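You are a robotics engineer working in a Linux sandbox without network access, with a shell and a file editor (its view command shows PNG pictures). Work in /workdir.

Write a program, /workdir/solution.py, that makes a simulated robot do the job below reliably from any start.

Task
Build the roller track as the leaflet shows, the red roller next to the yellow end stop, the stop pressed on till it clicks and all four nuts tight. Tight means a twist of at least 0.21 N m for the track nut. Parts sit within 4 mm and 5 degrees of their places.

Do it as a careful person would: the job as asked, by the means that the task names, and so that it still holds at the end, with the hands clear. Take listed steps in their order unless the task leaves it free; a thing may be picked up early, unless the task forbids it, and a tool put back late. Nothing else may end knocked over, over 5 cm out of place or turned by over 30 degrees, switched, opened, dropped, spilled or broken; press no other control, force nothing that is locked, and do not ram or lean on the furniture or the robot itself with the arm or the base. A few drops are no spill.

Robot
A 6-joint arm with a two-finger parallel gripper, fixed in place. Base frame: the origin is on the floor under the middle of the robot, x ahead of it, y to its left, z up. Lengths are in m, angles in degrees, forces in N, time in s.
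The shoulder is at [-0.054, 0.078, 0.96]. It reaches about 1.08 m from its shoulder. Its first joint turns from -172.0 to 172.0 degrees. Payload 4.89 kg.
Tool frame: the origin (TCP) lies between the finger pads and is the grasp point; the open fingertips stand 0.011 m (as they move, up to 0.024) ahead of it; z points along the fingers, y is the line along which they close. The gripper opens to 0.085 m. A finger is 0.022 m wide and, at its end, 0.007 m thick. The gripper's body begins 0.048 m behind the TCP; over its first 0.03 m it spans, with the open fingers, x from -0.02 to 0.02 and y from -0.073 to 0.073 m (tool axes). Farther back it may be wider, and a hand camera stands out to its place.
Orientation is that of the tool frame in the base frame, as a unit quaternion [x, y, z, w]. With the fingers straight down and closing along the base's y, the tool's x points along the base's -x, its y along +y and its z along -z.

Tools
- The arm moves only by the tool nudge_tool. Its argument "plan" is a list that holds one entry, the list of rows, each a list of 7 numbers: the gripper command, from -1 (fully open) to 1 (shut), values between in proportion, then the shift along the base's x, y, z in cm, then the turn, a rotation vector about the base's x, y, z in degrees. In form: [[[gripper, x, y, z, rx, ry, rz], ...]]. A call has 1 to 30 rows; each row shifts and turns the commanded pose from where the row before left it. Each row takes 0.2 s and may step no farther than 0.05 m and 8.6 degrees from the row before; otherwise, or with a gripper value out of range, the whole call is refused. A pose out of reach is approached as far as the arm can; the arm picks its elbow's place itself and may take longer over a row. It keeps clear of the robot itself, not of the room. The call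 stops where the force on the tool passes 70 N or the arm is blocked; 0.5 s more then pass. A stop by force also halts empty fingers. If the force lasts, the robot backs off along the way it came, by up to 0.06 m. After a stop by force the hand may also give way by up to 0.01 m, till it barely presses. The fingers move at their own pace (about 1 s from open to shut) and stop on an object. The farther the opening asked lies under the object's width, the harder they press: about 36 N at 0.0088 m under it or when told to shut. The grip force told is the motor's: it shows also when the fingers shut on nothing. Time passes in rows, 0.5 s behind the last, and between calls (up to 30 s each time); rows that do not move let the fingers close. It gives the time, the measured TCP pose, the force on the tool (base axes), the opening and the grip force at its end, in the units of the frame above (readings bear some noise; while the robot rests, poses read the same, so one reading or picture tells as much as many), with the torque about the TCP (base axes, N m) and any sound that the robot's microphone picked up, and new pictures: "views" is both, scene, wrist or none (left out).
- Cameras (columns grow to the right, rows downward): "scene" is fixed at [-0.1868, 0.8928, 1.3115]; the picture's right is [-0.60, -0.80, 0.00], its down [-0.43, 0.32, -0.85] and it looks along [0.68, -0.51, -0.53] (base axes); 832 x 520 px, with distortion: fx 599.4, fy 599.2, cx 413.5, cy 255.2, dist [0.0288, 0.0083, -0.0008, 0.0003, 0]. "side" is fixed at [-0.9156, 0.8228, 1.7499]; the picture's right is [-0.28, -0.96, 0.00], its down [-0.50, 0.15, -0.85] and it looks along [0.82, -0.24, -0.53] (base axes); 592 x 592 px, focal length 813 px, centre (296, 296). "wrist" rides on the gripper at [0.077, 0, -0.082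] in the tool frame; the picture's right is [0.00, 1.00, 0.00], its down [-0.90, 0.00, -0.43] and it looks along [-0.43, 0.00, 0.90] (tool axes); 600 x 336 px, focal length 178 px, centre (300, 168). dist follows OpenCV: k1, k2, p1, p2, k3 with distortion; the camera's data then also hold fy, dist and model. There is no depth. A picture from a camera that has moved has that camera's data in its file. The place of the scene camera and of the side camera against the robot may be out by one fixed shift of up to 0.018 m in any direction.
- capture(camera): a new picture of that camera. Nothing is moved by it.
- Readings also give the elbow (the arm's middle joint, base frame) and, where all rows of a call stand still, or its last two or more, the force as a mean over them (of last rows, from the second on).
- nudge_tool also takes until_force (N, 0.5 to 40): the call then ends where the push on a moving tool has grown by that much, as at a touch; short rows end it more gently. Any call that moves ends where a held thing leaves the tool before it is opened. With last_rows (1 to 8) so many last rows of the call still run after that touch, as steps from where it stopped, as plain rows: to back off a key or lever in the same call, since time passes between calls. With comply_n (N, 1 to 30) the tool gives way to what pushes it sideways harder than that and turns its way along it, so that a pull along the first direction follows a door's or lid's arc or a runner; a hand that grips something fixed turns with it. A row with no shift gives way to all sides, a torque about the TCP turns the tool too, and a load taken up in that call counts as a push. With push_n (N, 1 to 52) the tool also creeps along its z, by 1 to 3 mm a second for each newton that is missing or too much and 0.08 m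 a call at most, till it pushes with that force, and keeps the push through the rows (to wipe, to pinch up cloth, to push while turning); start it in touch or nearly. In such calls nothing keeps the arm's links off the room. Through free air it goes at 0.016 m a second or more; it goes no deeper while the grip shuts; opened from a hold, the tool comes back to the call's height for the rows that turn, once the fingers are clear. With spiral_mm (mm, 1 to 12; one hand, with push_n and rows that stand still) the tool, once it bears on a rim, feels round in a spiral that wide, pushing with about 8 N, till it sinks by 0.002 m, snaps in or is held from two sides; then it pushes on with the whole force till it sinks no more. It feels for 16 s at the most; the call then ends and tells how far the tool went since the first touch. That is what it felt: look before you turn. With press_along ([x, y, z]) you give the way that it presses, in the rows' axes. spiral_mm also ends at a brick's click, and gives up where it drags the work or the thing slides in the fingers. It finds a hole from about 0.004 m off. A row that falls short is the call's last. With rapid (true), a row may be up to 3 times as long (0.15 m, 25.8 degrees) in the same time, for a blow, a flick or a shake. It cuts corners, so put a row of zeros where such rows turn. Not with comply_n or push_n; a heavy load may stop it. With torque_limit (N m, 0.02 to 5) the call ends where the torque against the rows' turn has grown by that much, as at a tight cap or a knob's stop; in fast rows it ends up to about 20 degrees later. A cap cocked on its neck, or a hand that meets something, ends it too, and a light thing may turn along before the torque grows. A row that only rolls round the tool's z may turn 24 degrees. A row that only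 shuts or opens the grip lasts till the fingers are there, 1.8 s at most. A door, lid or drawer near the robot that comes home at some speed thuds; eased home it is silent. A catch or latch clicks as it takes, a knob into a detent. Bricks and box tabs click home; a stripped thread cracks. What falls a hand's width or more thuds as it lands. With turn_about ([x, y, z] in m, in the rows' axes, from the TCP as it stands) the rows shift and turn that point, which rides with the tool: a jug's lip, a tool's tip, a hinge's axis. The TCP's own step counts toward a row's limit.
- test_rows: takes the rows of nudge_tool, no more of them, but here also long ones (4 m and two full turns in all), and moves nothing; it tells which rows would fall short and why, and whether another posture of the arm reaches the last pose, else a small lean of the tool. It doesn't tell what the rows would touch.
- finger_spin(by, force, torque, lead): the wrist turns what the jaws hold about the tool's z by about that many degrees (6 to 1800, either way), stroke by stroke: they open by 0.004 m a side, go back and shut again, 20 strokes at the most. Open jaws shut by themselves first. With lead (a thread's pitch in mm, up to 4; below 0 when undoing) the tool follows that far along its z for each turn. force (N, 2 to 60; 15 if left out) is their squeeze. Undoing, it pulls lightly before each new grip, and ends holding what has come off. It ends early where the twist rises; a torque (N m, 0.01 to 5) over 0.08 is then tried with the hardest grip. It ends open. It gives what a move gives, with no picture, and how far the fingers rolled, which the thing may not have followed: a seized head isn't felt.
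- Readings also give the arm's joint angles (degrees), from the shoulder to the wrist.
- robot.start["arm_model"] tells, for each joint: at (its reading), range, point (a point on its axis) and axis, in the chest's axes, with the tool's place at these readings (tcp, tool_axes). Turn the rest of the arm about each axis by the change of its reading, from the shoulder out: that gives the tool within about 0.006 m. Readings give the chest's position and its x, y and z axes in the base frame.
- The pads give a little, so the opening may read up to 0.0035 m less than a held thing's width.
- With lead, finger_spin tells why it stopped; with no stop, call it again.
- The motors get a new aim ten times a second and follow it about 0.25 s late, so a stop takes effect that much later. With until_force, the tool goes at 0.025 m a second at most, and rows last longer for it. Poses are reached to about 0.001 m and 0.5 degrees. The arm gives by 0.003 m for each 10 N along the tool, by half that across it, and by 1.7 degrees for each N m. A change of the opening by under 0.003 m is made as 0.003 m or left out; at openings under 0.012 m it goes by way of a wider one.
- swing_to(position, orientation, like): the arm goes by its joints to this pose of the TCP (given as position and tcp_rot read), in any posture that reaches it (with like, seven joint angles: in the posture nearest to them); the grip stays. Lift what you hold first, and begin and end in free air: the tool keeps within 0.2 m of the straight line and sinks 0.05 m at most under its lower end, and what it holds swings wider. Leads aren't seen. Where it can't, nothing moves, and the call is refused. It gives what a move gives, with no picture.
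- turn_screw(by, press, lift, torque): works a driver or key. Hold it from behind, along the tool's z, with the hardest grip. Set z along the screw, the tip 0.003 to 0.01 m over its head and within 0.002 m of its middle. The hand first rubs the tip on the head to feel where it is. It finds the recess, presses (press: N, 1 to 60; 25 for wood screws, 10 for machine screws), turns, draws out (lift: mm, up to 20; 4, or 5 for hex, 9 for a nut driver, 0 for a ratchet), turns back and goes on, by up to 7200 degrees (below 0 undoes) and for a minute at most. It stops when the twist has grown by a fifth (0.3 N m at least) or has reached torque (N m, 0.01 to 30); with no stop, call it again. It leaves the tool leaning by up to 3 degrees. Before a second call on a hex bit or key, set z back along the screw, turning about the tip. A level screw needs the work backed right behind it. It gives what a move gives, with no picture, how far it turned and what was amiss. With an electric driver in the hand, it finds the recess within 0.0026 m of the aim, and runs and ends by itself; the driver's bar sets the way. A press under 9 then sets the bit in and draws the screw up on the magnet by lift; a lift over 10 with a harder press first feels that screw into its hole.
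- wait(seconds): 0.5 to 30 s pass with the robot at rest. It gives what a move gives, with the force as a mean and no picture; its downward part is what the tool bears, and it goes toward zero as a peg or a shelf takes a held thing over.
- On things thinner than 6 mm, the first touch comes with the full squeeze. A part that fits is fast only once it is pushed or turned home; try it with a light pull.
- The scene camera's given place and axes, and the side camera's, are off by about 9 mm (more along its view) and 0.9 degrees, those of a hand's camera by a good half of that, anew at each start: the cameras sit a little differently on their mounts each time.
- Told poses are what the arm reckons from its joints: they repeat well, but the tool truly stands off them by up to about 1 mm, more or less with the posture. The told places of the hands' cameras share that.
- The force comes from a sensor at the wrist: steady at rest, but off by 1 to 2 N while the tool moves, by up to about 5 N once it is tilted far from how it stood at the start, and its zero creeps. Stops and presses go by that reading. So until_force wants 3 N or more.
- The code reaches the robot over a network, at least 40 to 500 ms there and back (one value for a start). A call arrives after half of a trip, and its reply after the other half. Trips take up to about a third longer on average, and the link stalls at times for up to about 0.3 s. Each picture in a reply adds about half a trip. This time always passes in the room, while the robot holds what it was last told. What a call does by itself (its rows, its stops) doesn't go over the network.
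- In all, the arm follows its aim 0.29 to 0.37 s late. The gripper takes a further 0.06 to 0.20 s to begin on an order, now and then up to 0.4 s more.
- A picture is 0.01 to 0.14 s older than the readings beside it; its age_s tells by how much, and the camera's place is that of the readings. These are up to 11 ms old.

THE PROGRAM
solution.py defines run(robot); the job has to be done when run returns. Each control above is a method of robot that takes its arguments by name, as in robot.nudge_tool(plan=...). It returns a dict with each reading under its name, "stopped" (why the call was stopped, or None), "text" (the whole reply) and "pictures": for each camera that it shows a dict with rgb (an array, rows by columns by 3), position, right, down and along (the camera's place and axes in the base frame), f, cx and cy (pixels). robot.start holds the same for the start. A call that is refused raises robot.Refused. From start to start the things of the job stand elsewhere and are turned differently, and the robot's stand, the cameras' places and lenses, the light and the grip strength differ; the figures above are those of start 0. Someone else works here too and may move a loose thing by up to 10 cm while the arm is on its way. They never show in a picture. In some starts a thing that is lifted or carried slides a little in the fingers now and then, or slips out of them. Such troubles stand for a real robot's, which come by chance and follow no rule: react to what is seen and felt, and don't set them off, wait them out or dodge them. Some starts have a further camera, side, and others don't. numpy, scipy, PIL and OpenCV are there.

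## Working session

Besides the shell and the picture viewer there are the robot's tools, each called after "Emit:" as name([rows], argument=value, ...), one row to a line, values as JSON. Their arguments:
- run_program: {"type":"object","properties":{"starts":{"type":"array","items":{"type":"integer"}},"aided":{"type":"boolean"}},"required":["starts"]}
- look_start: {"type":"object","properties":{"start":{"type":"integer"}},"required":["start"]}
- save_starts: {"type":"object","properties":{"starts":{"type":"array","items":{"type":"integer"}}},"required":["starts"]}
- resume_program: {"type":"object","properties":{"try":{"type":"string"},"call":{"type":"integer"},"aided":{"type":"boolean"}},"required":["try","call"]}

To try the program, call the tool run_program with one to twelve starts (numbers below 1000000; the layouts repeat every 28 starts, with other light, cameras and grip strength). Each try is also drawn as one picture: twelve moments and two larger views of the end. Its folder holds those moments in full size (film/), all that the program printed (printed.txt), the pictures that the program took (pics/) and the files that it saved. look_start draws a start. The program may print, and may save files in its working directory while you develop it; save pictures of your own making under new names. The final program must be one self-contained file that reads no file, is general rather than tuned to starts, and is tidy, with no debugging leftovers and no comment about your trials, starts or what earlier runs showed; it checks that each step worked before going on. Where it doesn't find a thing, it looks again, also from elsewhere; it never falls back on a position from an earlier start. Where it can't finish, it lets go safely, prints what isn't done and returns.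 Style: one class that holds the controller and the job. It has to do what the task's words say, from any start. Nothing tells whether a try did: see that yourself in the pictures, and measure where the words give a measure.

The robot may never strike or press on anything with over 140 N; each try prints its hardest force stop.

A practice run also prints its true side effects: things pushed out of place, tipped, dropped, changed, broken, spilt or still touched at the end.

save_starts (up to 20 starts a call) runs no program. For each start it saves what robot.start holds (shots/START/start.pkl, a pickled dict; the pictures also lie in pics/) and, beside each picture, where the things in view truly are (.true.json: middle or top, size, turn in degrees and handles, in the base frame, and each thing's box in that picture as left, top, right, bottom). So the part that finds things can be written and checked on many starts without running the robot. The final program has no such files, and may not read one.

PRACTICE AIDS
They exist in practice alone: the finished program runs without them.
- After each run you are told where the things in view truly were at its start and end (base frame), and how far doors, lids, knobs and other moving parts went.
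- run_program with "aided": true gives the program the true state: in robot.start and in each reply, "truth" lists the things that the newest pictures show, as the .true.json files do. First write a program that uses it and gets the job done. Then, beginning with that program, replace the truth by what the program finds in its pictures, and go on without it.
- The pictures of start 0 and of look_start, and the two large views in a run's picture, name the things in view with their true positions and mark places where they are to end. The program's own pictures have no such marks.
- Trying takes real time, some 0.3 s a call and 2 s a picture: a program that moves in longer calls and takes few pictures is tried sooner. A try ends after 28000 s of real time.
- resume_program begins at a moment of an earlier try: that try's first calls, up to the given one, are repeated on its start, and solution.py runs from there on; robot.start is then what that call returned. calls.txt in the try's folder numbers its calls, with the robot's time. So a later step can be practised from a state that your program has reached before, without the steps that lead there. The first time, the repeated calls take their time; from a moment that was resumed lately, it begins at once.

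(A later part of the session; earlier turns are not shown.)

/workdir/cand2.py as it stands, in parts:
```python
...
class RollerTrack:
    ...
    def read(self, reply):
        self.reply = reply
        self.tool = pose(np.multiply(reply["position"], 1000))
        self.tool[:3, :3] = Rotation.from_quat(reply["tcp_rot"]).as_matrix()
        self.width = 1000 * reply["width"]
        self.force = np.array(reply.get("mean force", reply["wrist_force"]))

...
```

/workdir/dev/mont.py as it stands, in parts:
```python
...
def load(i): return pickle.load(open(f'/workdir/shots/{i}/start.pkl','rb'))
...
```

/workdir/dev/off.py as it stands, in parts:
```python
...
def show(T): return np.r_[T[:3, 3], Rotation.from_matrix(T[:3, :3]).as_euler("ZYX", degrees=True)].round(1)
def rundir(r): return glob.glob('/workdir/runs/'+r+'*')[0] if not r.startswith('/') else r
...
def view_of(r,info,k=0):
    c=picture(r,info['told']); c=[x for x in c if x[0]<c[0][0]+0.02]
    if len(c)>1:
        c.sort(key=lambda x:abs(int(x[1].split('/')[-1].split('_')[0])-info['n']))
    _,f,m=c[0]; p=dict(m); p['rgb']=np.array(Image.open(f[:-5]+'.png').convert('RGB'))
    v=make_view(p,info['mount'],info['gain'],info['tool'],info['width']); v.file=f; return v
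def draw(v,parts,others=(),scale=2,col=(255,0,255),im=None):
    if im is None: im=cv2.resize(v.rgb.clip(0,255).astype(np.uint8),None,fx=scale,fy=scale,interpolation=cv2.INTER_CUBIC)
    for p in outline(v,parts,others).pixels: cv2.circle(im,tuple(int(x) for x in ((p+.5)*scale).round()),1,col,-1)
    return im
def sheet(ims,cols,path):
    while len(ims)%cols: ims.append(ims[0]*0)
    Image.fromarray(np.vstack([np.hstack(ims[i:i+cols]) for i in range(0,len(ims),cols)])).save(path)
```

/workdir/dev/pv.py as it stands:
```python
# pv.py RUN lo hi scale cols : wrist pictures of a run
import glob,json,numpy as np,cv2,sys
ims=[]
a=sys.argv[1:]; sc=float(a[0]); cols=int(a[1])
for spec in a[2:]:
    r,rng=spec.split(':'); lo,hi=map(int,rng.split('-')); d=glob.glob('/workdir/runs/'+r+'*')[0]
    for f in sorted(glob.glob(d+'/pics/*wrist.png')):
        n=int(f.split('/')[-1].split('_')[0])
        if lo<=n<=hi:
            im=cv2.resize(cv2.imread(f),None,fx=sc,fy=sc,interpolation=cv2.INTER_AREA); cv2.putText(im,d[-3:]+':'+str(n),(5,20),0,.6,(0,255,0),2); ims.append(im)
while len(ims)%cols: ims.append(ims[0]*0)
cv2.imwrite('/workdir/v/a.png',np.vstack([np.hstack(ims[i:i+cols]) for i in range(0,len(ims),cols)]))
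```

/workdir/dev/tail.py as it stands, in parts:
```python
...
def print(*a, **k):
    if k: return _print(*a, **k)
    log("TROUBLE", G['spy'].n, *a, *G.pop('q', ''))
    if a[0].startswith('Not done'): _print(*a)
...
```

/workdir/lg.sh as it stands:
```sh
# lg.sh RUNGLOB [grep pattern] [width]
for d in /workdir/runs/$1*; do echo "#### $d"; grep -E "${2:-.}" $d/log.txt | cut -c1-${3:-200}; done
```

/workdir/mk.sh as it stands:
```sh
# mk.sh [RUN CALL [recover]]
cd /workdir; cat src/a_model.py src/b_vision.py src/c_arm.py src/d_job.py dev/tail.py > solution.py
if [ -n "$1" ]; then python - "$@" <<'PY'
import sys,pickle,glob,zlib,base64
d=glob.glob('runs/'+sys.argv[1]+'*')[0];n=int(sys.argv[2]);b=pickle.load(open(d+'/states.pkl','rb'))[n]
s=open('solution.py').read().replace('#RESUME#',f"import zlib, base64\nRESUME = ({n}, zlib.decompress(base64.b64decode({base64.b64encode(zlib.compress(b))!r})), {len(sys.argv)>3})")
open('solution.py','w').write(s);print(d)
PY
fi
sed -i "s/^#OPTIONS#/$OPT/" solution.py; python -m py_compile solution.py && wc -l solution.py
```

Emit:
run_program(starts=[208,209,210,211,212,213,214,215,216,217])

```text
start 208: the program ran to its end; ended at 1177 s after 521 calls; force stops 0; side effects: none; picture: runs/029_start208/film.png
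truly, at the start (base frame, m): track bed middle [0.686, 0.572, 0.769], turned -39.0 degrees; side rail middle [0.761, 0.338, 0.755], turned 38.0 degrees; keeper bar middle [0.923, 0.315, 0.755], turned 38.0 degrees; side rail middle [0.82, 0.309, 0.755], turned 46.0 degrees; keeper bar middle [0.957, 0.271, 0.755], turned 38.0 degrees; track roller middle [0.457, 0.809, 0.76], turned -51.0 degrees; track roller middle [0.484, 0.776, 0.76], turned -51.0 degrees; track roller middle [0.511, 0.742, 0.76], turned -51.0 degrees; track roller middle [0.376, 0.909, 0.76], turned -51.0 degrees; track roller middle [0.403, 0.876, 0.76], turned -51.0 degrees; brake roller middle [0.43, 0.843, 0.76], turned -51.0 degrees; track nut middle [0.41, 0.524, 0.748], turned -78.0 degrees; track nut middle [0.46, 0.559, 0.748], turned 109.0 degrees; track nut middle [0.481, 0.45, 0.748], turned -61.0 degrees; track nut middle [0.516, 0.489, 0.748], turned -146.0 degrees; end stop middle [0.6, 0.333, 0.749], turned -107.0 degrees
truly, at the end (base frame, m): track bed middle [0.643, 0.53, 0.769], turned -39.0 degrees; side rail middle [0.586, 0.461, 0.763], turned -39.0 degrees; keeper bar middle [0.698, 0.598, 0.781], turned -39.0 degrees; side rail middle [0.698, 0.598, 0.763], turned -39.0 degrees; keeper bar middle [0.587, 0.462, 0.781], turned -39.0 degrees; track roller middle [0.627, 0.544, 0.772], turned -39.0 degrees; track roller middle [0.592, 0.571, 0.772], turned -39.0 degrees; track roller middle [0.558, 0.597, 0.772], turned -39.0 degrees; track roller middle [0.692, 0.489, 0.772], turned -39.0 degrees; track roller middle [0.658, 0.516, 0.772], turned -39.0 degrees; brake roller middle [0.725, 0.462, 0.772], turned -39.0 degrees; track nut middle [0.481, 0.547, 0.792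], turned 21.0 degrees; track nut middle [0.693, 0.375, 0.792], turned -25.0 degrees; track nut middle [0.592, 0.684, 0.792], turned -15.0 degrees; track nut middle [0.804, 0.512, 0.792], turned 170.0 degrees; end stop middle [0.752, 0.441, 0.779], turned 141.0 degrees
Fitting a roller: the roller is not where it was seen.

start 209: the program ran to its end; ended at 1739 s after 670 calls; force stops 0; side effects: none; picture: runs/029_start209/film.png
truly, at the start (base frame, m): track bed middle [0.63, 0.58, 0.769], turned 138.0 degrees; side rail middle [0.765, 0.409, 0.755], turned -135.0 degrees; keeper bar middle [0.812, 0.269, 0.755], turned 55.0 degrees; side rail middle [0.794, 0.344, 0.755], turned 46.0 degrees; keeper bar middle [0.857, 0.237, 0.755], turned 55.0 degrees; track roller middle [0.401, 0.83, 0.76], turned -62.0 degrees; track roller middle [0.421, 0.792, 0.76], turned -62.0 degrees; track roller middle [0.441, 0.754, 0.76], turned -62.0 degrees; track roller middle [0.34, 0.944, 0.76], turned -62.0 degrees; track roller middle [0.36, 0.906, 0.76], turned -62.0 degrees; brake roller middle [0.38, 0.868, 0.76], turned -62.0 degrees; track nut middle [0.311, 0.591, 0.748], turned -136.0 degrees; track nut middle [0.51, 0.443, 0.748], turned -119.0 degrees; track nut middle [0.42, 0.481, 0.748], turned 63.0 degrees; track nut middle [0.492, 0.387, 0.748], turned 62.0 degrees; end stop middle [0.572, 0.344, 0.749], turned 35.0 degrees
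truly, at the end (base frame, m): track bed middle [0.621, 0.57, 0.769], turned 138.0 degrees; side rail middle [0.562, 0.504, 0.763], turned 138.0 degrees; keeper bar middle [0.681, 0.635, 0.781], turned -42.0 degrees; side rail middle [0.68, 0.636, 0.763], turned -42.0 degrees; keeper bar middle [0.562, 0.505, 0.781], turned -42.0 degrees; track roller middle [0.637, 0.555, 0.772], turned -42.0 degrees; track roller middle [0.669, 0.527, 0.772], turned -42.0 degrees; track roller middle [0.7, 0.498, 0.772], turned -42.0 degrees; track roller middle [0.573, 0.614, 0.772], turned -42.0 degrees; track roller middle [0.605, 0.583, 0.772], turned -42.0 degrees; brake roller middle [0.542, 0.642, 0.772], turned -42.0 degrees; track nut middle [0.461, 0.597, 0.792], turned -49.0 degrees; track nut middle [0.781, 0.544, 0.792], turned 169.0 degrees; track nut middle [0.662, 0.414, 0.792], turned -70.0 degrees; track nut middle [0.58, 0.727, 0.792], turned 119.0 degrees; end stop middle [0.517, 0.665, 0.779], turned 138.0 degrees
Fitting a rail: it slipped out of the fingers.
Fitting a roller: the roller is not where it was seen.
Fitting a roller: the roller does not go in.
Fitting a roller: the roller does not go in.

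start 210: the program ran to its end; ended at 1288 s after 522 calls; force stops 0; side effects: none; picture: runs/029_start210/film.png
truly, at the start (base frame, m): track bed middle [0.719, 0.503, 0.769], turned -51.0 degrees; side rail middle [0.863, 0.346, 0.755], turned 48.0 degrees; keeper bar middle [0.966, 0.251, 0.755], turned 37.0 degrees; side rail middle [0.88, 0.284, 0.755], turned 44.0 degrees; keeper bar middle [1.0, 0.206, 0.755], turned 37.0 degrees; track roller middle [0.475, 0.705, 0.76], turned -59.0 degrees; track roller middle [0.497, 0.668, 0.76], turned -59.0 degrees; track roller middle [0.519, 0.631, 0.76], turned -59.0 degrees; track roller middle [0.409, 0.815, 0.76], turned -59.0 degrees; track roller middle [0.431, 0.778, 0.76], turned -59.0 degrees; brake roller middle [0.453, 0.742, 0.76], turned -59.0 degrees; track nut middle [0.572, 0.422, 0.748], turned 112.0 degrees; track nut middle [0.525, 0.478, 0.748], turned -51.0 degrees; track nut middle [0.427, 0.452, 0.748], turned 100.0 degrees; track nut middle [0.503, 0.4, 0.748], turned -172.0 degrees; end stop middle [0.614, 0.321, 0.749], turned -67.0 degrees
truly, at the end (base frame, m): track bed middle [0.692, 0.49, 0.769], turned -52.0 degrees; side rail middle [0.622, 0.436, 0.763], turned -52.0 degrees; keeper bar middle [0.761, 0.545, 0.781], turned -52.0 degrees; side rail middle [0.761, 0.545, 0.763], turned -52.0 degrees; keeper bar middle [0.623, 0.436, 0.781], turned -52.0 degrees; track roller middle [0.679, 0.508, 0.772], turned -52.0 degrees; track roller middle [0.652, 0.542, 0.772], turned -52.0 degrees; track roller middle [0.626, 0.575, 0.772], turned -51.0 degrees; track roller middle [0.731, 0.44, 0.772], turned -52.0 degrees; track roller middle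 [0.704, 0.474, 0.772], turned -52.0 degrees; brake roller middle [0.759, 0.407, 0.772], turned -52.0 degrees; track nut middle [0.677, 0.651, 0.792], turned -176.0 degrees; track nut middle [0.539, 0.542, 0.792], turned 44.0 degrees; track nut middle [0.846, 0.438, 0.792], turned 5.0 degrees; track nut middle [0.708, 0.329, 0.792], turned 36.0 degrees; end stop middle [0.78, 0.38, 0.779], turned 128.0 degrees

start 211: the program ran to its end; ended at 1097 s after 481 calls; force stops 0; side effects: none; picture: runs/029_start211/film.png
truly, at the start (base frame, m): track bed middle [0.639, 0.462, 0.769], turned 139.0 degrees; side rail middle [0.91, 0.034, 0.755], turned 39.0 degrees; keeper bar middle [0.853, 0.203, 0.755], turned 63.0 degrees; side rail middle [0.742, 0.227, 0.755], turned 45.0 degrees; keeper bar middle [0.903, 0.178, 0.755], turned 63.0 degrees; track roller middle [0.387, 0.744, 0.76], turned -45.0 degrees; track roller middle [0.418, 0.713, 0.76], turned -45.0 degrees; track roller middle [0.448, 0.683, 0.76], turned -45.0 degrees; track roller middle [0.295, 0.834, 0.76], turned -45.0 degrees; track roller middle [0.326, 0.804, 0.76], turned -45.0 degrees; brake roller middle [0.356, 0.774, 0.76], turned -45.0 degrees; track nut middle [0.364, 0.493, 0.748], turned -130.0 degrees; track nut middle [0.32, 0.447, 0.748], turned 110.0 degrees; track nut middle [0.413, 0.434, 0.748], turned -10.0 degrees; track nut middle [0.542, 0.291, 0.748], turned 115.0 degrees; end stop middle [0.576, 0.202, 0.749], turned -90.0 degrees
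truly, at the end (base frame, m): track bed middle [0.639, 0.461, 0.769], turned 139.0 degrees; side rail middle [0.698, 0.526, 0.763], turned -42.0 degrees; keeper bar middle [0.697, 0.527, 0.781], turned -41.0 degrees; side rail middle [0.582, 0.395, 0.763], turned -41.0 degrees; keeper bar middle [0.581, 0.395, 0.781], turned -41.0 degrees; track roller middle [0.656, 0.446, 0.772], turned -41.0 degrees; track roller middle [0.688, 0.418, 0.772], turned -41.0 degrees; track roller middle [0.721, 0.389, 0.772], turned -41.0 degrees; track roller middle [0.591, 0.503, 0.772], turned -41.0 degrees; track roller middle [0.623, 0.474, 0.772], turned -42.0 degrees; brake roller middle [0.559, 0.531, 0.772], turned -41.0 degrees; track nut middle [0.683, 0.305, 0.792], turned 80.0 degrees; track nut middle [0.479, 0.485, 0.792], turned -168.0 degrees; track nut middle [0.799, 0.437, 0.792], turned -82.0 degrees; track nut middle [0.595, 0.617, 0.792], turned 179.0 degrees; end stop middle [0.533, 0.554, 0.779], turned -41.0 degrees

start 212: the program ran to its end; ended at 1078 s after 476 calls; force stops 0; side effects: none; picture: runs/029_start212/film.png
truly, at the start (base frame, m): track bed middle [0.644, 0.496, 0.769], turned -47.0 degrees; side rail middle [0.734, 0.311, 0.755], turned 46.0 degrees; keeper bar middle [0.884, 0.248, 0.755], turned 46.0 degrees; side rail middle [0.766, 0.24, 0.755], turned 43.0 degrees; keeper bar middle [0.924, 0.209, 0.755], turned 46.0 degrees; track roller middle [0.414, 0.719, 0.76], turned -76.0 degrees; track roller middle [0.425, 0.677, 0.76], turned -76.0 degrees; track roller middle [0.435, 0.635, 0.76], turned -76.0 degrees; track roller middle [0.383, 0.844, 0.76], turned -76.0 degrees; track roller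 middle [0.393, 0.802, 0.76], turned -76.0 degrees; brake roller middle [0.404, 0.76, 0.76], turned -76.0 degrees; track nut middle [0.35, 0.486, 0.748], turned -65.0 degrees; track nut middle [0.421, 0.484, 0.748], turned -127.0 degrees; track nut middle [0.476, 0.413, 0.748], turned -151.0 degrees; track nut middle [0.468, 0.335, 0.748], turned -129.0 degrees; end stop middle [0.559, 0.352, 0.749], turned 51.0 degrees
truly, at the end (base frame, m): track bed middle [0.644, 0.496, 0.769], turned -47.0 degrees; side rail middle [0.579, 0.437, 0.763], turned -47.0 degrees; keeper bar middle [0.707, 0.556, 0.781], turned -47.0 degrees; side rail middle [0.709, 0.556, 0.763], turned -47.0 degrees; keeper bar middle [0.579, 0.437, 0.781], turned -47.0 degrees; track roller middle [0.63, 0.512, 0.772], turned -47.0 degrees; track roller middle [0.6, 0.544, 0.772], turned -47.0 degrees; track roller middle [0.57, 0.575, 0.772], turned -47.0 degrees; track roller middle [0.687, 0.45, 0.772], turned -47.0 degrees; track roller middle [0.659, 0.481, 0.772], turned -47.0 degrees; brake roller middle [0.717, 0.418, 0.772], turned -47.0 degrees; track nut middle [0.672, 0.337, 0.792], turned 144.0 degrees; track nut middle [0.487, 0.536, 0.792], turned -14.0 degrees; track nut middle [0.616, 0.656, 0.792], turned -95.0 degrees; track nut middle [0.801, 0.456, 0.792], turned 170.0 degrees; end stop middle [0.739, 0.393, 0.779], turned -48.0 degrees

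start 213: the program ran to its end; ended at 1253 s after 563 calls; force stops 0; side effects: none; picture: runs/029_start213/film.png
truly, at the start (base frame, m): track bed middle [0.931, -0.092, 0.769], turned -82.0 degrees; side rail middle [0.873, -0.314, 0.755], turned -3.0 degrees; keeper bar middle [0.906, -0.475, 0.755], turned -12.0 degrees; side rail middle [0.858, -0.362, 0.755], turned -1.0 degrees; keeper bar middle [0.894, -0.529, 0.755], turned -12.0 degrees; track roller middle [0.818, 0.25, 0.76], turned -61.0 degrees; track roller middle [0.839, 0.212, 0.76], turned -61.0 degrees; track roller middle [0.86, 0.175, 0.76], turned -61.0 degrees; track roller middle [0.755, 0.363, 0.76], turned -61.0 degrees; track roller middle [0.776, 0.325, 0.76], turned -61.0 degrees; brake roller middle [0.797, 0.288, 0.76], turned -61.0 degrees; track nut middle [0.726, 0.069, 0.748], turned -96.0 degrees; track nut middle [0.752, 0.013, 0.748], turned -80.0 degrees; track nut middle [0.739, -0.058, 0.748], turned 13.0 degrees; track nut middle [0.707, -0.128, 0.748], turned -81.0 degrees; end stop middle [0.7, -0.237, 0.749], turned 150.0 degrees
truly, at the end (base frame, m): track bed middle [0.827, -0.105, 0.769], turned -83.0 degrees; side rail middle [0.739, -0.116, 0.763], turned -83.0 degrees; keeper bar middle [0.914, -0.094, 0.781], turned -83.0 degrees; side rail middle [0.913, -0.093, 0.763], turned -83.0 degrees; keeper bar middle [0.74, -0.116, 0.781], turned -83.0 degrees; track roller middle [0.825, -0.083, 0.772], turned -83.0 degrees; track roller middle [0.817, -0.04, 0.772], turned -83.0 degrees; track roller middle [0.813, 0.002, 0.772], turned -83.0 degrees; track roller middle [0.835, -0.168, 0.772], turned -83.0 degrees; track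 roller middle [0.829, -0.125, 0.772], turned -83.0 degrees; brake roller middle [0.84, -0.21, 0.772], turned -83.0 degrees; track nut middle [0.722, 0.019, 0.792], turned 65.0 degrees; track nut middle [0.932, -0.229, 0.792], turned -165.0 degrees; track nut middle [0.897, 0.041, 0.792], turned 81.0 degrees; track nut middle [0.757, -0.251, 0.792], turned 165.0 degrees; end stop middle [0.845, -0.245, 0.779], turned 97.0 degrees

start 214: the program ran to its end; ended at 1233 s after 547 calls; force stops 0; side effects: none; picture: runs/029_start214/film.png
truly, at the start (base frame, m): track bed middle [0.909, -0.083, 0.769], turned -88.0 degrees; side rail middle [0.894, -0.276, 0.755], turned -1.0 degrees; keeper bar middle [0.899, -0.433, 0.755], turned 2.0 degrees; side rail middle [0.913, -0.343, 0.755], turned 3.0 degrees; keeper bar middle [0.901, -0.489, 0.755], turned 2.0 degrees; track roller middle [0.909, 0.25, 0.76], turned -82.0 degrees; track roller middle [0.915, 0.207, 0.76], turned -82.0 degrees; track roller middle [0.921, 0.165, 0.76], turned -82.0 degrees; track roller middle [0.891, 0.378, 0.76], turned -82.0 degrees; track roller middle [0.897, 0.335, 0.76], turned -82.0 degrees; brake roller middle [0.903, 0.292, 0.76], turned -82.0 degrees; track nut middle [0.745, 0.016, 0.748], turned -67.0 degrees; track nut middle [0.691, 0.112, 0.748], turned -119.0 degrees; track nut middle [0.73, -0.099, 0.748], turned 84.0 degrees; track nut middle [0.746, -0.043, 0.748], turned 21.0 degrees; end stop middle [0.691, -0.265, 0.749], turned -8.0 degrees
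truly, at the end (base frame, m): track bed middle [0.851, -0.061, 0.769], turned -89.0 degrees; side rail middle [0.762, -0.061, 0.763], turned -89.0 degrees; keeper bar middle [0.94, -0.059, 0.781], turned -89.0 degrees; side rail middle [0.94, -0.059, 0.763], turned -89.0 degrees; keeper bar middle [0.763, -0.061, 0.781], turned -89.0 degrees; track roller middle [0.849, -0.039, 0.772], turned -89.0 degrees; track roller middle [0.85, 0.005, 0.772], turned -89.0 degrees; track roller middle [0.849, 0.047, 0.772], turned -89.0 degrees; track roller middle [0.851, -0.124, 0.772], turned -89.0 degrees; track roller middle [0.85, -0.082, 0.772], turned -89.0 degrees; brake roller middle [0.851, -0.167, 0.772], turned -89.0 degrees; track nut middle [0.941, -0.195, 0.792], turned -152.0 degrees; track nut middle [0.761, 0.074, 0.792], turned -13.0 degrees; track nut middle [0.937, 0.077, 0.792], turned 136.0 degrees; track nut middle [0.765, -0.198, 0.792], turned -79.0 degrees; end stop middle [0.853, -0.202, 0.779], turned 91.0 degrees
Fitting a rail: the nut is not where it was seen.

start 215: the program ran to its end; ended at 1224 s after 524 calls; force stops 0; side effects: none; picture: runs/029_start215/film.png
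truly, at the start (base frame, m): track bed middle [0.75, 0.403, 0.769], turned -47.0 degrees; side rail middle [0.833, 0.17, 0.755], turned 44.0 degrees; keeper bar middle [1.019, 0.145, 0.755], turned 58.0 degrees; side rail middle [0.884, 0.157, 0.755], turned 43.0 degrees; keeper bar middle [1.066, 0.115, 0.755], turned 58.0 degrees; track roller middle [0.535, 0.626, 0.76], turned -57.0 degrees; track roller middle [0.558, 0.59, 0.76], turned -57.0 degrees; track roller middle [0.581, 0.554, 0.76], turned -57.0 degrees; track roller middle [0.465, 0.734, 0.76], turned -57.0 degrees; track roller middle [0.488, 0.698, 0.76], turned -57.0 degrees; brake roller middle [0.512, 0.662, 0.76], turned -57.0 degrees; track nut middle [0.512, 0.433, 0.748], turned -49.0 degrees; track nut middle [0.535, 0.318, 0.748], turned 69.0 degrees; track nut middle [0.593, 0.23, 0.748], turned -42.0 degrees; track nut middle [0.671, 0.275, 0.748], turned -72.0 degrees; end stop middle [0.693, 0.164, 0.749], turned 128.0 degrees
truly, at the end (base frame, m): track bed middle [0.734, 0.389, 0.769], turned -47.0 degrees; side rail middle [0.669, 0.329, 0.763], turned -47.0 degrees; keeper bar middle [0.799, 0.449, 0.781], turned -47.0 degrees; side rail middle [0.798, 0.449, 0.763], turned -47.0 degrees; keeper bar middle [0.67, 0.329, 0.781], turned -47.0 degrees; track roller middle [0.719, 0.405, 0.772], turned -47.0 degrees; track roller middle [0.69, 0.438, 0.772], turned -47.0 degrees; track roller middle [0.66, 0.468, 0.772], turned -47.0 degrees; track roller middle [0.778, 0.343, 0.772], turned -47.0 degrees; track roller middle [0.748, 0.374, 0.772], turned -47.0 degrees; brake roller middle [0.806, 0.311, 0.772], turned -47.0 degrees; track nut middle [0.577, 0.429, 0.792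], turned 58.0 degrees; track nut middle [0.763, 0.23, 0.792], turned -61.0 degrees; track nut middle [0.892, 0.35, 0.792], turned -88.0 degrees; track nut middle [0.706, 0.549, 0.792], turned -4.0 degrees; end stop middle [0.831, 0.286, 0.779], turned -47.0 degrees
Fitting a red roller: the track is not where it was seen.

start 216: the program ran to its end; ended at 1174 s after 531 calls; force stops 0; side effects: none; picture: runs/029_start216/film.png
truly, at the start (base frame, m): track bed middle [0.923, -0.216, 0.769], turned 92.0 degrees; side rail middle [0.849, -0.41, 0.755], turned -3.0 degrees; keeper bar middle [0.871, -0.543, 0.755], turned -8.0 degrees; side rail middle [0.825, -0.468, 0.755], turned 2.0 degrees; keeper bar middle [0.863, -0.599, 0.755], turned -8.0 degrees; track roller middle [0.901, 0.137, 0.76], turned -124.0 degrees; track roller middle [0.877, 0.101, 0.76], turned -124.0 degrees; track roller middle [0.853, 0.065, 0.76], turned -124.0 degrees; track roller middle [0.972, 0.245, 0.76], turned -124.0 degrees; track roller middle [0.948, 0.209, 0.76], turned -124.0 degrees; brake roller middle [0.925, 0.173, 0.76], turned -124.0 degrees; track nut middle [0.754, -0.061, 0.748], turned -68.0 degrees; track nut middle [0.695, 0.03, 0.748], turned -171.0 degrees; track nut middle [0.717, -0.11, 0.748], turned -176.0 degrees; track nut middle [0.717, -0.213, 0.748], turned -15.0 degrees; end stop middle [0.773, -0.29, 0.771], turned 2.0 degrees
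truly, at the end (base frame, m): track bed middle [0.799, -0.219, 0.769], turned 92.0 degrees; side rail middle [0.711, -0.223, 0.763], turned -88.0 degrees; keeper bar middle [0.888, -0.217, 0.781], turned -88.0 degrees; side rail middle [0.888, -0.216, 0.763], turned -88.0 degrees; keeper bar middle [0.712, -0.223, 0.781], turned -88.0 degrees; track roller middle [0.8, -0.242, 0.772], turned -88.0 degrees; track roller middle [0.802, -0.285, 0.772], turned -88.0 degrees; track roller middle [0.803, -0.327, 0.772], turned -88.0 degrees; track roller middle [0.796, -0.155, 0.772], turned -88.0 degrees; track roller middle [0.799, -0.199, 0.772], turned -88.0 degrees; brake roller middle [0.795, -0.112, 0.772], turned -87.0 degrees; track nut middle [0.892, -0.352, 0.792], turned -173.0 degrees; track nut middle [0.706, -0.087, 0.792], turned -64.0 degrees; track nut middle [0.716, -0.358, 0.792], turned 61.0 degrees; track nut middle [0.882, -0.08, 0.792], turned 71.0 degrees; end stop middle [0.794, -0.078, 0.779], turned 92.0 degrees
Fitting a rail: it slipped out of the fingers.

start 217: the program ran to its end; ended at 1452 s after 624 calls; force stops 0; side effects: none; picture: runs/029_start217/film.png
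truly, at the start (base frame, m): track bed middle [0.899, -0.136, 0.769], turned -86.0 degrees; side rail middle [0.85, -0.363, 0.755], turned 1.0 degrees; keeper bar middle [0.864, -0.488, 0.755], turned -11.0 degrees; side rail middle [0.87, -0.411, 0.755], turned -3.0 degrees; keeper bar middle [0.854, -0.543, 0.755], turned -11.0 degrees; track roller middle [0.954, 0.182, 0.76], turned -83.0 degrees; track roller middle [0.96, 0.14, 0.76], turned -83.0 degrees; track roller middle [0.965, 0.097, 0.76], turned -83.0 degrees; track roller middle [0.938, 0.31, 0.76], turned -83.0 degrees; track roller middle [0.943, 0.268, 0.76], turned -83.0 degrees; brake roller middle [0.949, 0.225, 0.76], turned -83.0 degrees; track nut middle [0.784, 0.098, 0.748], turned 15.0 degrees; track nut middle [0.713, 0.08, 0.748], turned -100.0 degrees; track nut middle [0.717, -0.034, 0.748], turned -62.0 degrees; track nut middle [0.687, -0.173, 0.748], turned -165.0 degrees; end stop middle [0.685, -0.282, 0.749], turned 107.0 degrees
truly, at the end (base frame, m): track bed middle [0.822, -0.141, 0.769], turned -86.0 degrees; side rail middle [0.733, -0.146, 0.763], turned -86.0 degrees; keeper bar middle [0.909, -0.134, 0.781], turned -86.0 degrees; side rail middle [0.909, -0.134, 0.763], turned -86.0 degrees; keeper bar middle [0.734, -0.148, 0.781], turned -86.0 degrees; track roller middle [0.82, -0.119, 0.772], turned -86.0 degrees; track roller middle [0.818, -0.075, 0.772], turned -86.0 degrees; track roller middle [0.814, -0.032, 0.772], turned -86.0 degrees; track roller middle [0.826, -0.204, 0.772], turned -86.0 degrees; track roller middle [0.823, -0.161, 0.772], turned -86.0 degrees; brake roller middle [0.829, -0.247, 0.772], turned -86.0 degrees; track nut middle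 [0.744, -0.283, 0.792], turned -120.0 degrees; track nut middle [0.899, 0.002, 0.792], turned -69.0 degrees; track nut middle [0.919, -0.27, 0.792], turned -108.0 degrees; track nut middle [0.724, -0.011, 0.792], turned -40.0 degrees; end stop middle [0.832, -0.281, 0.779], turned 94.0 degrees
Fitting a rail: it slipped out of the fingers.
Fitting a rail: the fingers did not shut on the nut.
Fitting a stop: it slipped out of the fingers.
```

```bash
cd /workdir && ls runs/029_start216 runs/029_start216/film; ls start0 start0/pics; grep -o '"[a-z_ ]*":' start0/pics/000_scene.json | tr '\n' ' '; ls shots | head -3; python -c "
import json,glob
f=glob.glob('shots/*/pics/*scene*.true.json')[0]; d=json.load(open(f)); print(str(d)[:1500])"
```

```text
runs/029_start216:
calls.txt
film
film.png
pics
printed.txt
solution.py

runs/029_start216/film:
00_0s.png
01_40s.png
02_100s.png
03_143s.png
04_202s.png
05_284s.png
06_392s.png
07_541s.png
08_743s.png
09_872s.png
10_1022s.png
11_1174s.png
start0:
pics

start0/pics:
000_scene.json
000_scene.png
000_side.json
000_side.png
000_wrist.json
000_wrist.png
"position": "right": "down": "along": "f": "cx": "cy": "fy": "dist": "model": "age_s": 0
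1
10
{'time_s': 0.0, 'things': [{'name': 'track bed', 'centre': [0.701, 0.423, 0.769], 'size': [0.31, 0.2, 0.058], 'yaw': -44.0, 'tilt': 0, 'foot_top_z': [0.74, 0.798], 'box': [291, 216, 414, 312]}, {'name': 'side rail', 'centre': [0.81, 0.243, 0.755], 'size': [0.3, 0.02, 0.03], 'yaw': 39.0, 'tilt': 0, 'foot_top_z': [0.74, 0.77], 'box': [347, 213, 474, 245]}, {'name': 'keeper bar', 'centre': [0.919, 0.144, 0.755], 'size': [0.3, 0.02, 0.006], 'yaw': 27.0, 'tilt': 0, 'foot_top_z': [0.752, 0.758], 'box': [367, 191, 432, 210]}, {'name': 'side rail', 'centre': [0.847, 0.191, 0.755], 'size': [0.3, 0.02, 0.03], 'yaw': 46.0, 'tilt': 0, 'foot_top_z': [0.74, 0.77], 'box': [357, 206, 427, 223]}, {'name': 'keeper bar', 'centre': [0.944, 0.094, 0.755], 'size': [0.3, 0.02, 0.006], 'yaw': 27.0, 'tilt': 0, 'foot_top_z': [0.752, 0.758], 'box': [379, 186, 426, 200]}, {'name': 'track roller', 'centre': [0.471, 0.642, 0.76], 'size': [0.028, 0.028, 0.188], 'yaw': -36.0, 'tilt': 90, 'foot_top_z': [0.746, 0.774], 'box': [257, 335, 372, 357]}, {'name': 'track roller', 'centre': [0.506, 0.616, 0.76], 'size': [0.028, 0.028, 0.188], 'yaw': -36.0, 'tilt': 90, 'foot_top_z': [0.746, 0.774], 'box': [264, 322, 374, 342]}, {'name': 'track roller', 'centre': [0.541, 0.591, 0.76], 'size': [0.028, 0.028, 0.188], 'yaw': -36.0, 'tilt': 90, 'foot_top_z': [0.746, 0.774], 'box': [270, 309, 378, 329]}, {'name': 'track roller', 'centre': [0.368, 0.719, 0.76], 'size': [0.028, 0.028, 0.188], 'yaw': -36.0, 'tilt': 90, 'foot_t
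```

View /workdir/runs/029_start216/film.png

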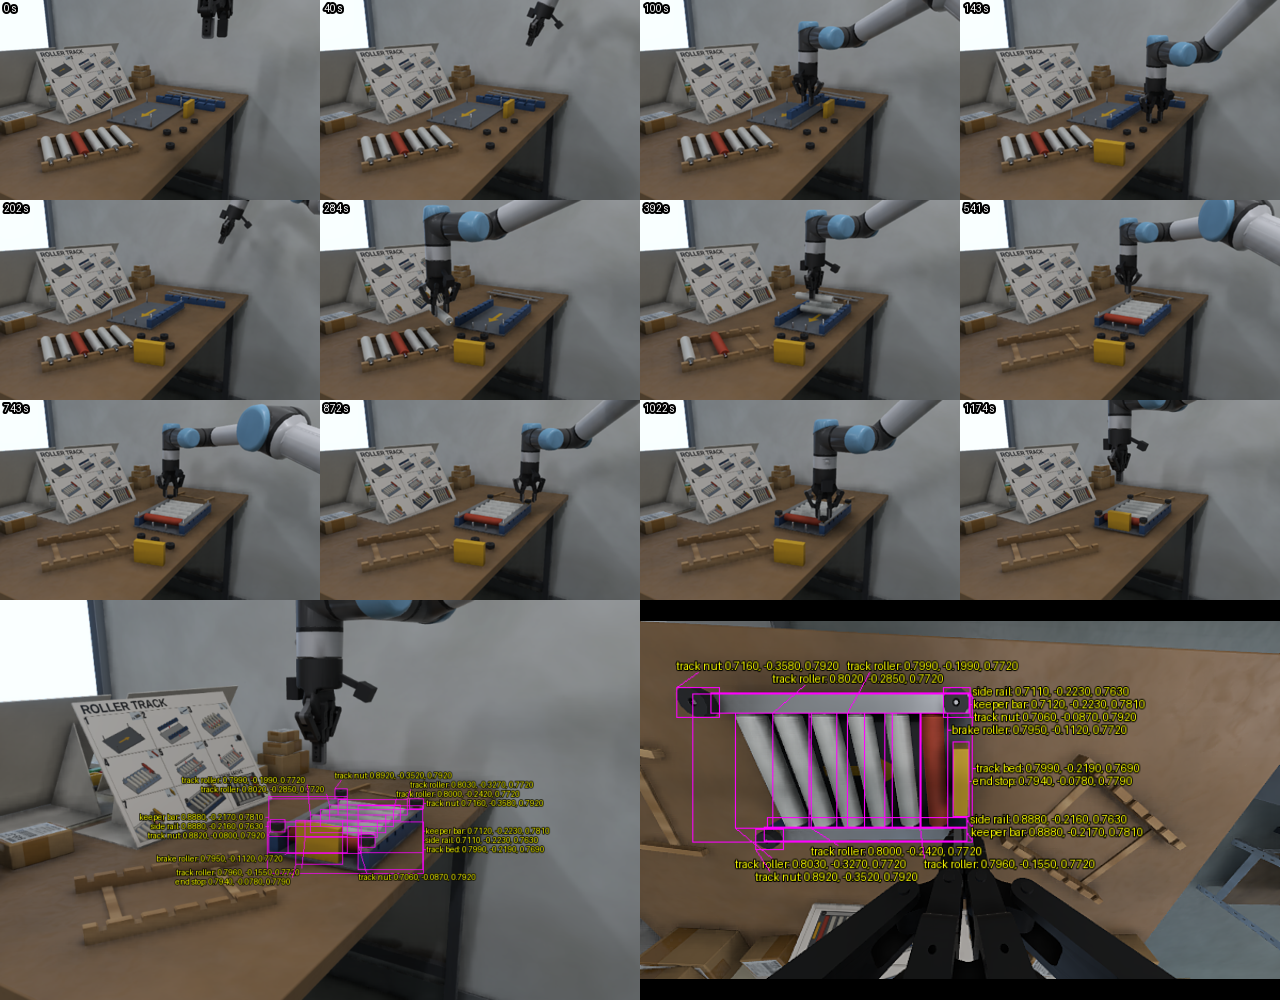

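```bash
cd /workdir && cat > dev/pl.py <<'EOF'
import glob,json,sys
# numbers of the pictures just before each survey
for r in sys.argv[1:]:
    d=glob.glob('/workdir/runs/'+r+'*')[0]; L=[(int(f.split('/')[-1].split('_')[0]),json.load(open(f))['position'][2]>1.03) for f in sorted(glob.glob(d+'/pics/*wrist.json'))]; L.sort()
    print(d[-12:],[[n for n,_ in L[max(0,i-6):i]] for i in range(12,len(L)-3) if not L[i-1][1] and sum(h for _,h in L[i:i+4])>=3 and L[i][1]])
EOF
python dev/pl.py 029_start209 029_start215 029_start208
```

```text
029_start209 [[53, 56, 59, 66, 69, 77], [174, 175, 178, 181, 184, 185], [226, 229, 231, 233, 236, 239], [284, 287, 289, 291, 295, 297]]
029_start215 [[207, 208, 213, 216, 218, 228]]
029_start208 [[173, 182, 184, 187, 190, 193]]
```

```bash
cd /workdir && python dev/pv.py 0.7 3 029_start209:185-185 029_start209:226-236 029_start209:295-295 029_start215:228-228 029_start208:193-193
```

```text
(no output)
```

View /workdir/v/a.png

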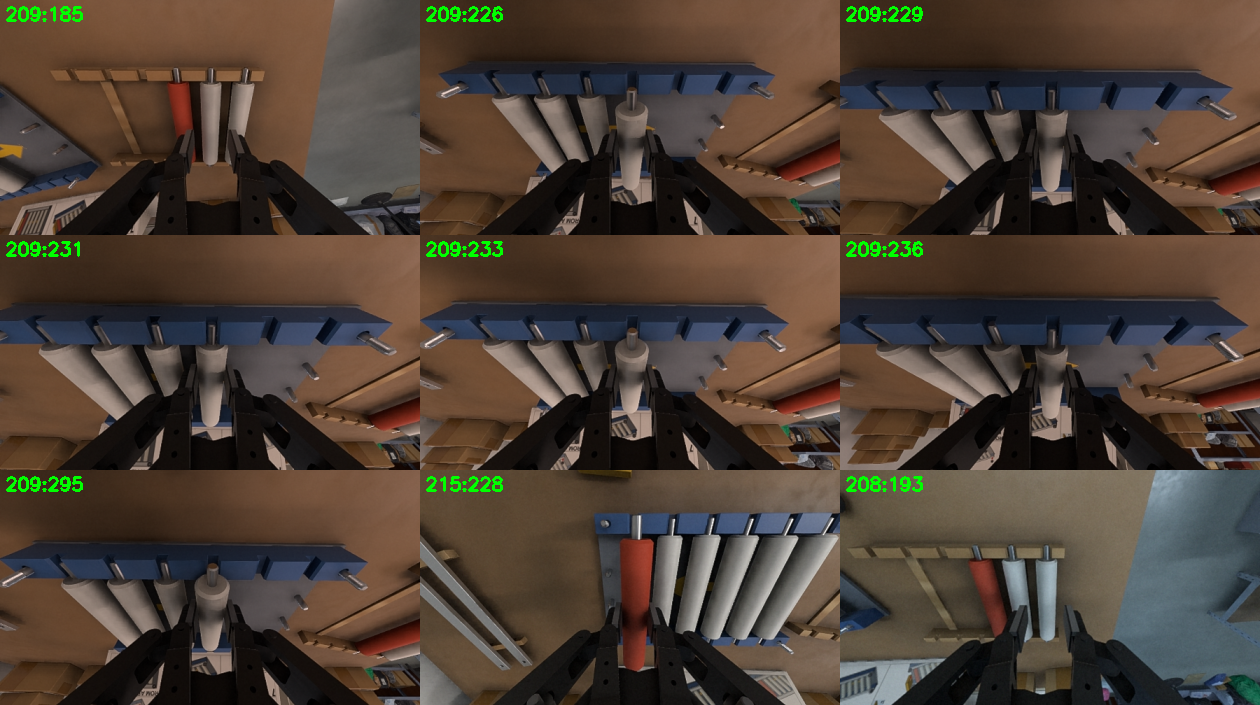

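```bash
cd /workdir && OPT="ONLY = list(range(8))" sh mk.sh
```

```text
1926 solution.py
```

Emit:
run_program(starts=[209,208,215], aided=true)

```text
start 209: the program ran to its end; ended at 899 s after 326 calls; force stops 0; side effects: none; picture: runs/030_start209/film.png
truly, at the start (base frame, m): track bed middle [0.63, 0.58, 0.769], turned 138.0 degrees; side rail middle [0.765, 0.409, 0.755], turned -135.0 degrees; keeper bar middle [0.812, 0.269, 0.755], turned 55.0 degrees; side rail middle [0.794, 0.344, 0.755], turned 46.0 degrees; keeper bar middle [0.857, 0.237, 0.755], turned 55.0 degrees; track roller middle [0.401, 0.83, 0.76], turned -62.0 degrees; track roller middle [0.421, 0.792, 0.76], turned -62.0 degrees; track roller middle [0.441, 0.754, 0.76], turned -62.0 degrees; track roller middle [0.34, 0.944, 0.76], turned -62.0 degrees; track roller middle [0.36, 0.906, 0.76], turned -62.0 degrees; brake roller middle [0.38, 0.868, 0.76], turned -62.0 degrees; track nut middle [0.311, 0.591, 0.748], turned -136.0 degrees; track nut middle [0.51, 0.443, 0.748], turned -119.0 degrees; track nut middle [0.42, 0.481, 0.748], turned 63.0 degrees; track nut middle [0.492, 0.387, 0.748], turned 62.0 degrees; end stop middle [0.572, 0.344, 0.749], turned 35.0 degrees
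truly, at the end (base frame, m): track bed middle [0.621, 0.57, 0.769], turned 138.0 degrees; side rail middle [0.562, 0.504, 0.763], turned 138.0 degrees; keeper bar middle [0.812, 0.269, 0.755], turned 55.0 degrees; side rail middle [0.681, 0.635, 0.763], turned -42.0 degrees; keeper bar middle [0.857, 0.237, 0.755], turned 55.0 degrees; track roller middle [0.637, 0.556, 0.772], turned -42.0 degrees; track roller middle [0.67, 0.526, 0.772], turned -42.0 degrees; track roller middle [0.701, 0.498, 0.772], turned -42.0 degrees; track roller middle [0.35, 0.951, 0.76], turned -64.0 degrees; track roller middle [0.604, 0.582, 0.772], turned -42.0 degrees; brake roller middle [0.389, 0.874, 0.76], turned -64.0 degrees; track nut middle [0.311, 0.591, 0.748], turned -136.0 degrees; track nut middle [0.51, 0.443, 0.748], turned -119.0 degrees; track nut middle [0.42, 0.481, 0.748], turned 63.0 degrees; track nut middle [0.492, 0.387, 0.748], turned 62.0 degrees; end stop middle [0.572, 0.344, 0.749], turned 35.0 degrees
Not done, as a roller could not be fitted. Still to be fitted: 1 x roller, 1 x red roller, 2 x bar, 4 x nut, 1 x stop

start 208: the program ran to its end; ended at 433 s after 219 calls; force stops 0; side effects: none; picture: runs/030_start208/film.png
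truly, at the start (base frame, m): track bed middle [0.686, 0.572, 0.769], turned -39.0 degrees; side rail middle [0.761, 0.338, 0.755], turned 38.0 degrees; keeper bar middle [0.923, 0.315, 0.755], turned 38.0 degrees; side rail middle [0.82, 0.309, 0.755], turned 46.0 degrees; keeper bar middle [0.957, 0.271, 0.755], turned 38.0 degrees; track roller middle [0.457, 0.809, 0.76], turned -51.0 degrees; track roller middle [0.484, 0.776, 0.76], turned -51.0 degrees; track roller middle [0.511, 0.742, 0.76], turned -51.0 degrees; track roller middle [0.376, 0.909, 0.76], turned -51.0 degrees; track roller middle [0.403, 0.876, 0.76], turned -51.0 degrees; brake roller middle [0.43, 0.843, 0.76], turned -51.0 degrees; track nut middle [0.41, 0.524, 0.748], turned -78.0 degrees; track nut middle [0.46, 0.559, 0.748], turned 109.0 degrees; track nut middle [0.481, 0.45, 0.748], turned -61.0 degrees; track nut middle [0.516, 0.489, 0.748], turned -146.0 degrees; end stop middle [0.6, 0.333, 0.749], turned -107.0 degrees
truly, at the end (base frame, m): track bed middle [0.643, 0.53, 0.769], turned -39.0 degrees; side rail middle [0.587, 0.461, 0.763], turned -39.0 degrees; keeper bar middle [0.923, 0.315, 0.755], turned 38.0 degrees; side rail middle [0.698, 0.598, 0.763], turned -39.0 degrees; keeper bar middle [0.957, 0.271, 0.755], turned 38.0 degrees; track roller middle [0.626, 0.544, 0.772], turned -39.0 degrees; track roller middle [0.592, 0.571, 0.772], turned -39.0 degrees; track roller middle [0.559, 0.598, 0.772], turned -39.0 degrees; track roller middle [0.691, 0.489, 0.772], turned -39.0 degrees; track roller middle [0.658, 0.515, 0.772], turned -39.0 degrees; brake roller middle [0.726, 0.462, 0.772], turned -39.0 degrees; track nut middle [0.41, 0.524, 0.748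], turned -78.0 degrees; track nut middle [0.418, 0.634, 0.748], turned 121.0 degrees; track nut middle [0.481, 0.45, 0.748], turned -61.0 degrees; track nut middle [0.383, 0.591, 0.748], turned -118.0 degrees; end stop middle [0.6, 0.333, 0.749], turned -107.0 degrees

start 215: the program ran to its end; ended at 408 s after 198 calls; force stops 0; side effects: none; picture: runs/030_start215/film.png
truly, at the start (base frame, m): track bed middle [0.75, 0.403, 0.769], turned -47.0 degrees; side rail middle [0.833, 0.17, 0.755], turned 44.0 degrees; keeper bar middle [1.019, 0.145, 0.755], turned 58.0 degrees; side rail middle [0.884, 0.157, 0.755], turned 43.0 degrees; keeper bar middle [1.066, 0.115, 0.755], turned 58.0 degrees; track roller middle [0.535, 0.626, 0.76], turned -57.0 degrees; track roller middle [0.558, 0.59, 0.76], turned -57.0 degrees; track roller middle [0.581, 0.554, 0.76], turned -57.0 degrees; track roller middle [0.465, 0.734, 0.76], turned -57.0 degrees; track roller middle [0.488, 0.698, 0.76], turned -57.0 degrees; brake roller middle [0.512, 0.662, 0.76], turned -57.0 degrees; track nut middle [0.512, 0.433, 0.748], turned -49.0 degrees; track nut middle [0.535, 0.318, 0.748], turned 69.0 degrees; track nut middle [0.593, 0.23, 0.748], turned -42.0 degrees; track nut middle [0.671, 0.275, 0.748], turned -72.0 degrees; end stop middle [0.693, 0.164, 0.749], turned 128.0 degrees
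truly, at the end (base frame, m): track bed middle [0.735, 0.389, 0.769], turned -47.0 degrees; side rail middle [0.67, 0.329, 0.763], turned -47.0 degrees; keeper bar middle [1.019, 0.145, 0.755], turned 58.0 degrees; side rail middle [0.799, 0.449, 0.763], turned -47.0 degrees; keeper bar middle [1.066, 0.115, 0.755], turned 58.0 degrees; track roller middle [0.72, 0.404, 0.772], turned -47.0 degrees; track roller middle [0.69, 0.436, 0.772], turned -47.0 degrees; track roller middle [0.661, 0.468, 0.772], turned -47.0 degrees; track roller middle [0.777, 0.342, 0.772], turned -47.0 degrees; track roller middle [0.749, 0.374, 0.772], turned -47.0 degrees; brake roller middle [0.808, 0.311, 0.772], turned -47.0 degrees; track nut middle [0.512, 0.433, 0.748], turned -49.0 degrees; track nut middle [0.535, 0.318, 0.748], turned 69.0 degrees; track nut middle [0.593, 0.23, 0.748], turned -42.0 degrees; track nut middle [0.495, 0.362, 0.748], turned -50.0 degrees; end stop middle [0.693, 0.164, 0.749], turned 128.0 degrees
```

```bash
cd /workdir && sh lg.sh 030_start209 . 210 | sed -n '/attempt roller/,$p' | grep -v free_the | tail -n +16 | cut -c1-210 | head -60; sh lg.sh 030_start2[01][58] 'TROUBLE' 200
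```

```text
== 173 attempt roller 435.0
180 take roller 28.1 26.8 36 [40.3 0.0 -24.1 0.0 7.0 0.0] si.48[5.0 2.7 0.1 -0.0 0.0] si.47
TROUBLE 186 Fitting a roller: the roller hangs askew in the fingers. ch.26[2.2 -0.1 -12.9 -0.0 13.2] ch.26[2.2 -0.1 -12.9 -0.0 13.2]
193 put_down [-423.4 46.6 21.2 72.9 -0.2 0.0]
199 survey 8s missing [] new roller [-462 66 21 70 0 0] roller [-428 43 27 72 9 0] red roller [-380 42 21 70 0 0] tr.72
205 take roller 27.5 26.4 36 [41.0 0.0 -25.7 0.0 14.1 0.0] si.66
212 settle [20.6 0.3 56.4 -90.1 -0.1 -0.0] ch.63[1.4 0.0 -2.1 0.0 -1.4] tr.60 ch.65 tr.60
216 lower False [20.9 -5.7 34.6 -90.0 2.8 -0.1] [-0.2 -0.0 0.6] ch.50[6.4 0.1 4.8 0.0 3.3] ch.60
219 settle [22.0 -0.1 56.4 -89.9 -0.1 0.3] ch.63[-4.8 0.0 -5.7 0.0 -5.1] tr.56
223 lower True [21.3 -9.9 33.8 -89.9 1.4 0.3] [0.3 0.6 1.0] ch.44[3.2 -0.2 9.4 -0.0 5.7] ch.67[7.5 -0.2 -7.6 -0.0 -4.0]
226 confirm roller 560.3 tr.66 co.94[0.8 0.8 0.9 0.0 -2.0]
== 226 attempt roller 560.3
TROUBLE 230 Fitting a roller: the roller is not where it was seen. si.49[5.2 2.9 0.0 -0.1 0.0] si.48[2.5 1.1 0.0 -0.0 0.0] si.45
236 survey 3s missing [] new roller [-463 67 21 71 0 0] tr.65
TROUBLE 238 Fitting a roller: the roller is not where it was seen. si.44[6.9 3.6 -0.0 -0.2 0.0]
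244 survey 3s missing [] new  tr.67
TROUBLE 247 Fitting a roller: the roller is not where it was seen. si.47[6.0 3.0 0.0 -0.2 0.0] si.44[2.0 0.8 -0.0 0.1 0.0]
253 survey 3s missing [] new roller [-463 67 21 71 0 0] tr.66
TROUBLE 257 Fitting a roller: the roller is not where it was seen. si.46[6.5 3.1 -0.1 -0.2 0.0] si.47[1.7 0.9 0.0 0.0 0.0] si.43
263 survey 3s missing [] new roller [-462 68 21 70 0 0] tr.66
TROUBLE 266 Fitting a roller: the roller is not where it was seen. si.46[5.8 2.6 0.0 -0.2 0.0] si.43[2.2 1.0 0.0 0.0 0.0]
272 survey 3s missing [] new roller [-463 68 21 71 0 0] tr.69
TROUBLE 274 Fitting a roller: the roller is not where it was seen. si.44[6.3 2.6 0.0 -0.3 0.0]
280 survey 3s missing [] new  tr.69
TROUBLE 284 Fitting a roller: the roller is not where it was seen. si.45[5.4 2.5 -0.1 -0.2 0.0] si.45[1.9 0.7 0.0 -0.0 0.0] si.45
290 survey 3s missing [] new roller [-463 67 21 71 0 0] tr.65
TROUBLE 292 Fitting a roller: the roller is not where it was seen. si.43[6.1 3.0 0.0 -0.3 0.0]
298 survey 5s missing [] new  tr.68
TROUBLE 300 Fitting a roller: the roller is not where it was seen. si.44[6.2 2.5 -0.1 -0.3 0.0]
306 survey 3s missing [] new  tr.67
TROUBLE 308 Fitting a roller: the roller is not where it was seen. si.45[6.6 3.5 -0.0 -0.2 0.0]
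314 survey 3s missing [] new  tr.68
TROUBLE 316 Fitting a roller: the roller is not where it was seen. si.45[6.0 2.8 0.0 -0.2 0.0]
322 survey 3s missing [] new  tr.67
TROUBLE 325 Fitting a roller: the roller is not where it was seen. si.45[5.9 2.9 0.1 -0.2 0.0] si.41
TROUBLE 325 Not done, as a roller could not be fitted. Still to be fitted: 1 x roller, 1 x red roller, 2 x bar, 4 x nut, 1 x stop
DONE 7
#### /workdir/runs/030_start208
#### /workdir/runs/030_start215
```

```bash
cd /workdir && cat > dev/h.py <<'EOF'
exec(open('/workdir/dev/off.py').read())
r='030_start209'; F=pickle.load(open(rundir(r)+'/fits.pkl','rb')); ims=[]
for n,who in ((238,'sight'),(185,'check_hold'),(214,'check_hold')):
    f=[f for f in F if abs(f['n']-n)<2 and f['who']==who][-1]; v=view_of(r,f['views'][0]); k,p=f['parts'][0]
    p2=f['motion']@p; print(f['n'],show(p),show(p2),f['quality'])
    S=5; im=draw(v,[(k,p)],f['others'],S,(0,255,0)); im=draw(v,[(k,p2)],f['others'],S,(255,0,255),im)
    ims.append(im[80*S:290*S,260*S:345*S])
sheet(ims,3,'v/a.png')
EOF
python dev/h.py
```

```text
238 [348.2 949.3 761.1  26.2   0.    0. ] [355.1 952.8 761.1  26.    0.    0. ] 0.44449320435523987
185 [605.8 586.  822.2  47.9  -0.1   0.2] [608.4 588.9 800.4  47.9  13.1   0.2] 0.2633891850709915
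214 [606.1 584.  771.8  47.7  -0.6  -0.1] [609.7 588.1 775.5  47.7   2.7  -0.1] 0.4962462683518728
```

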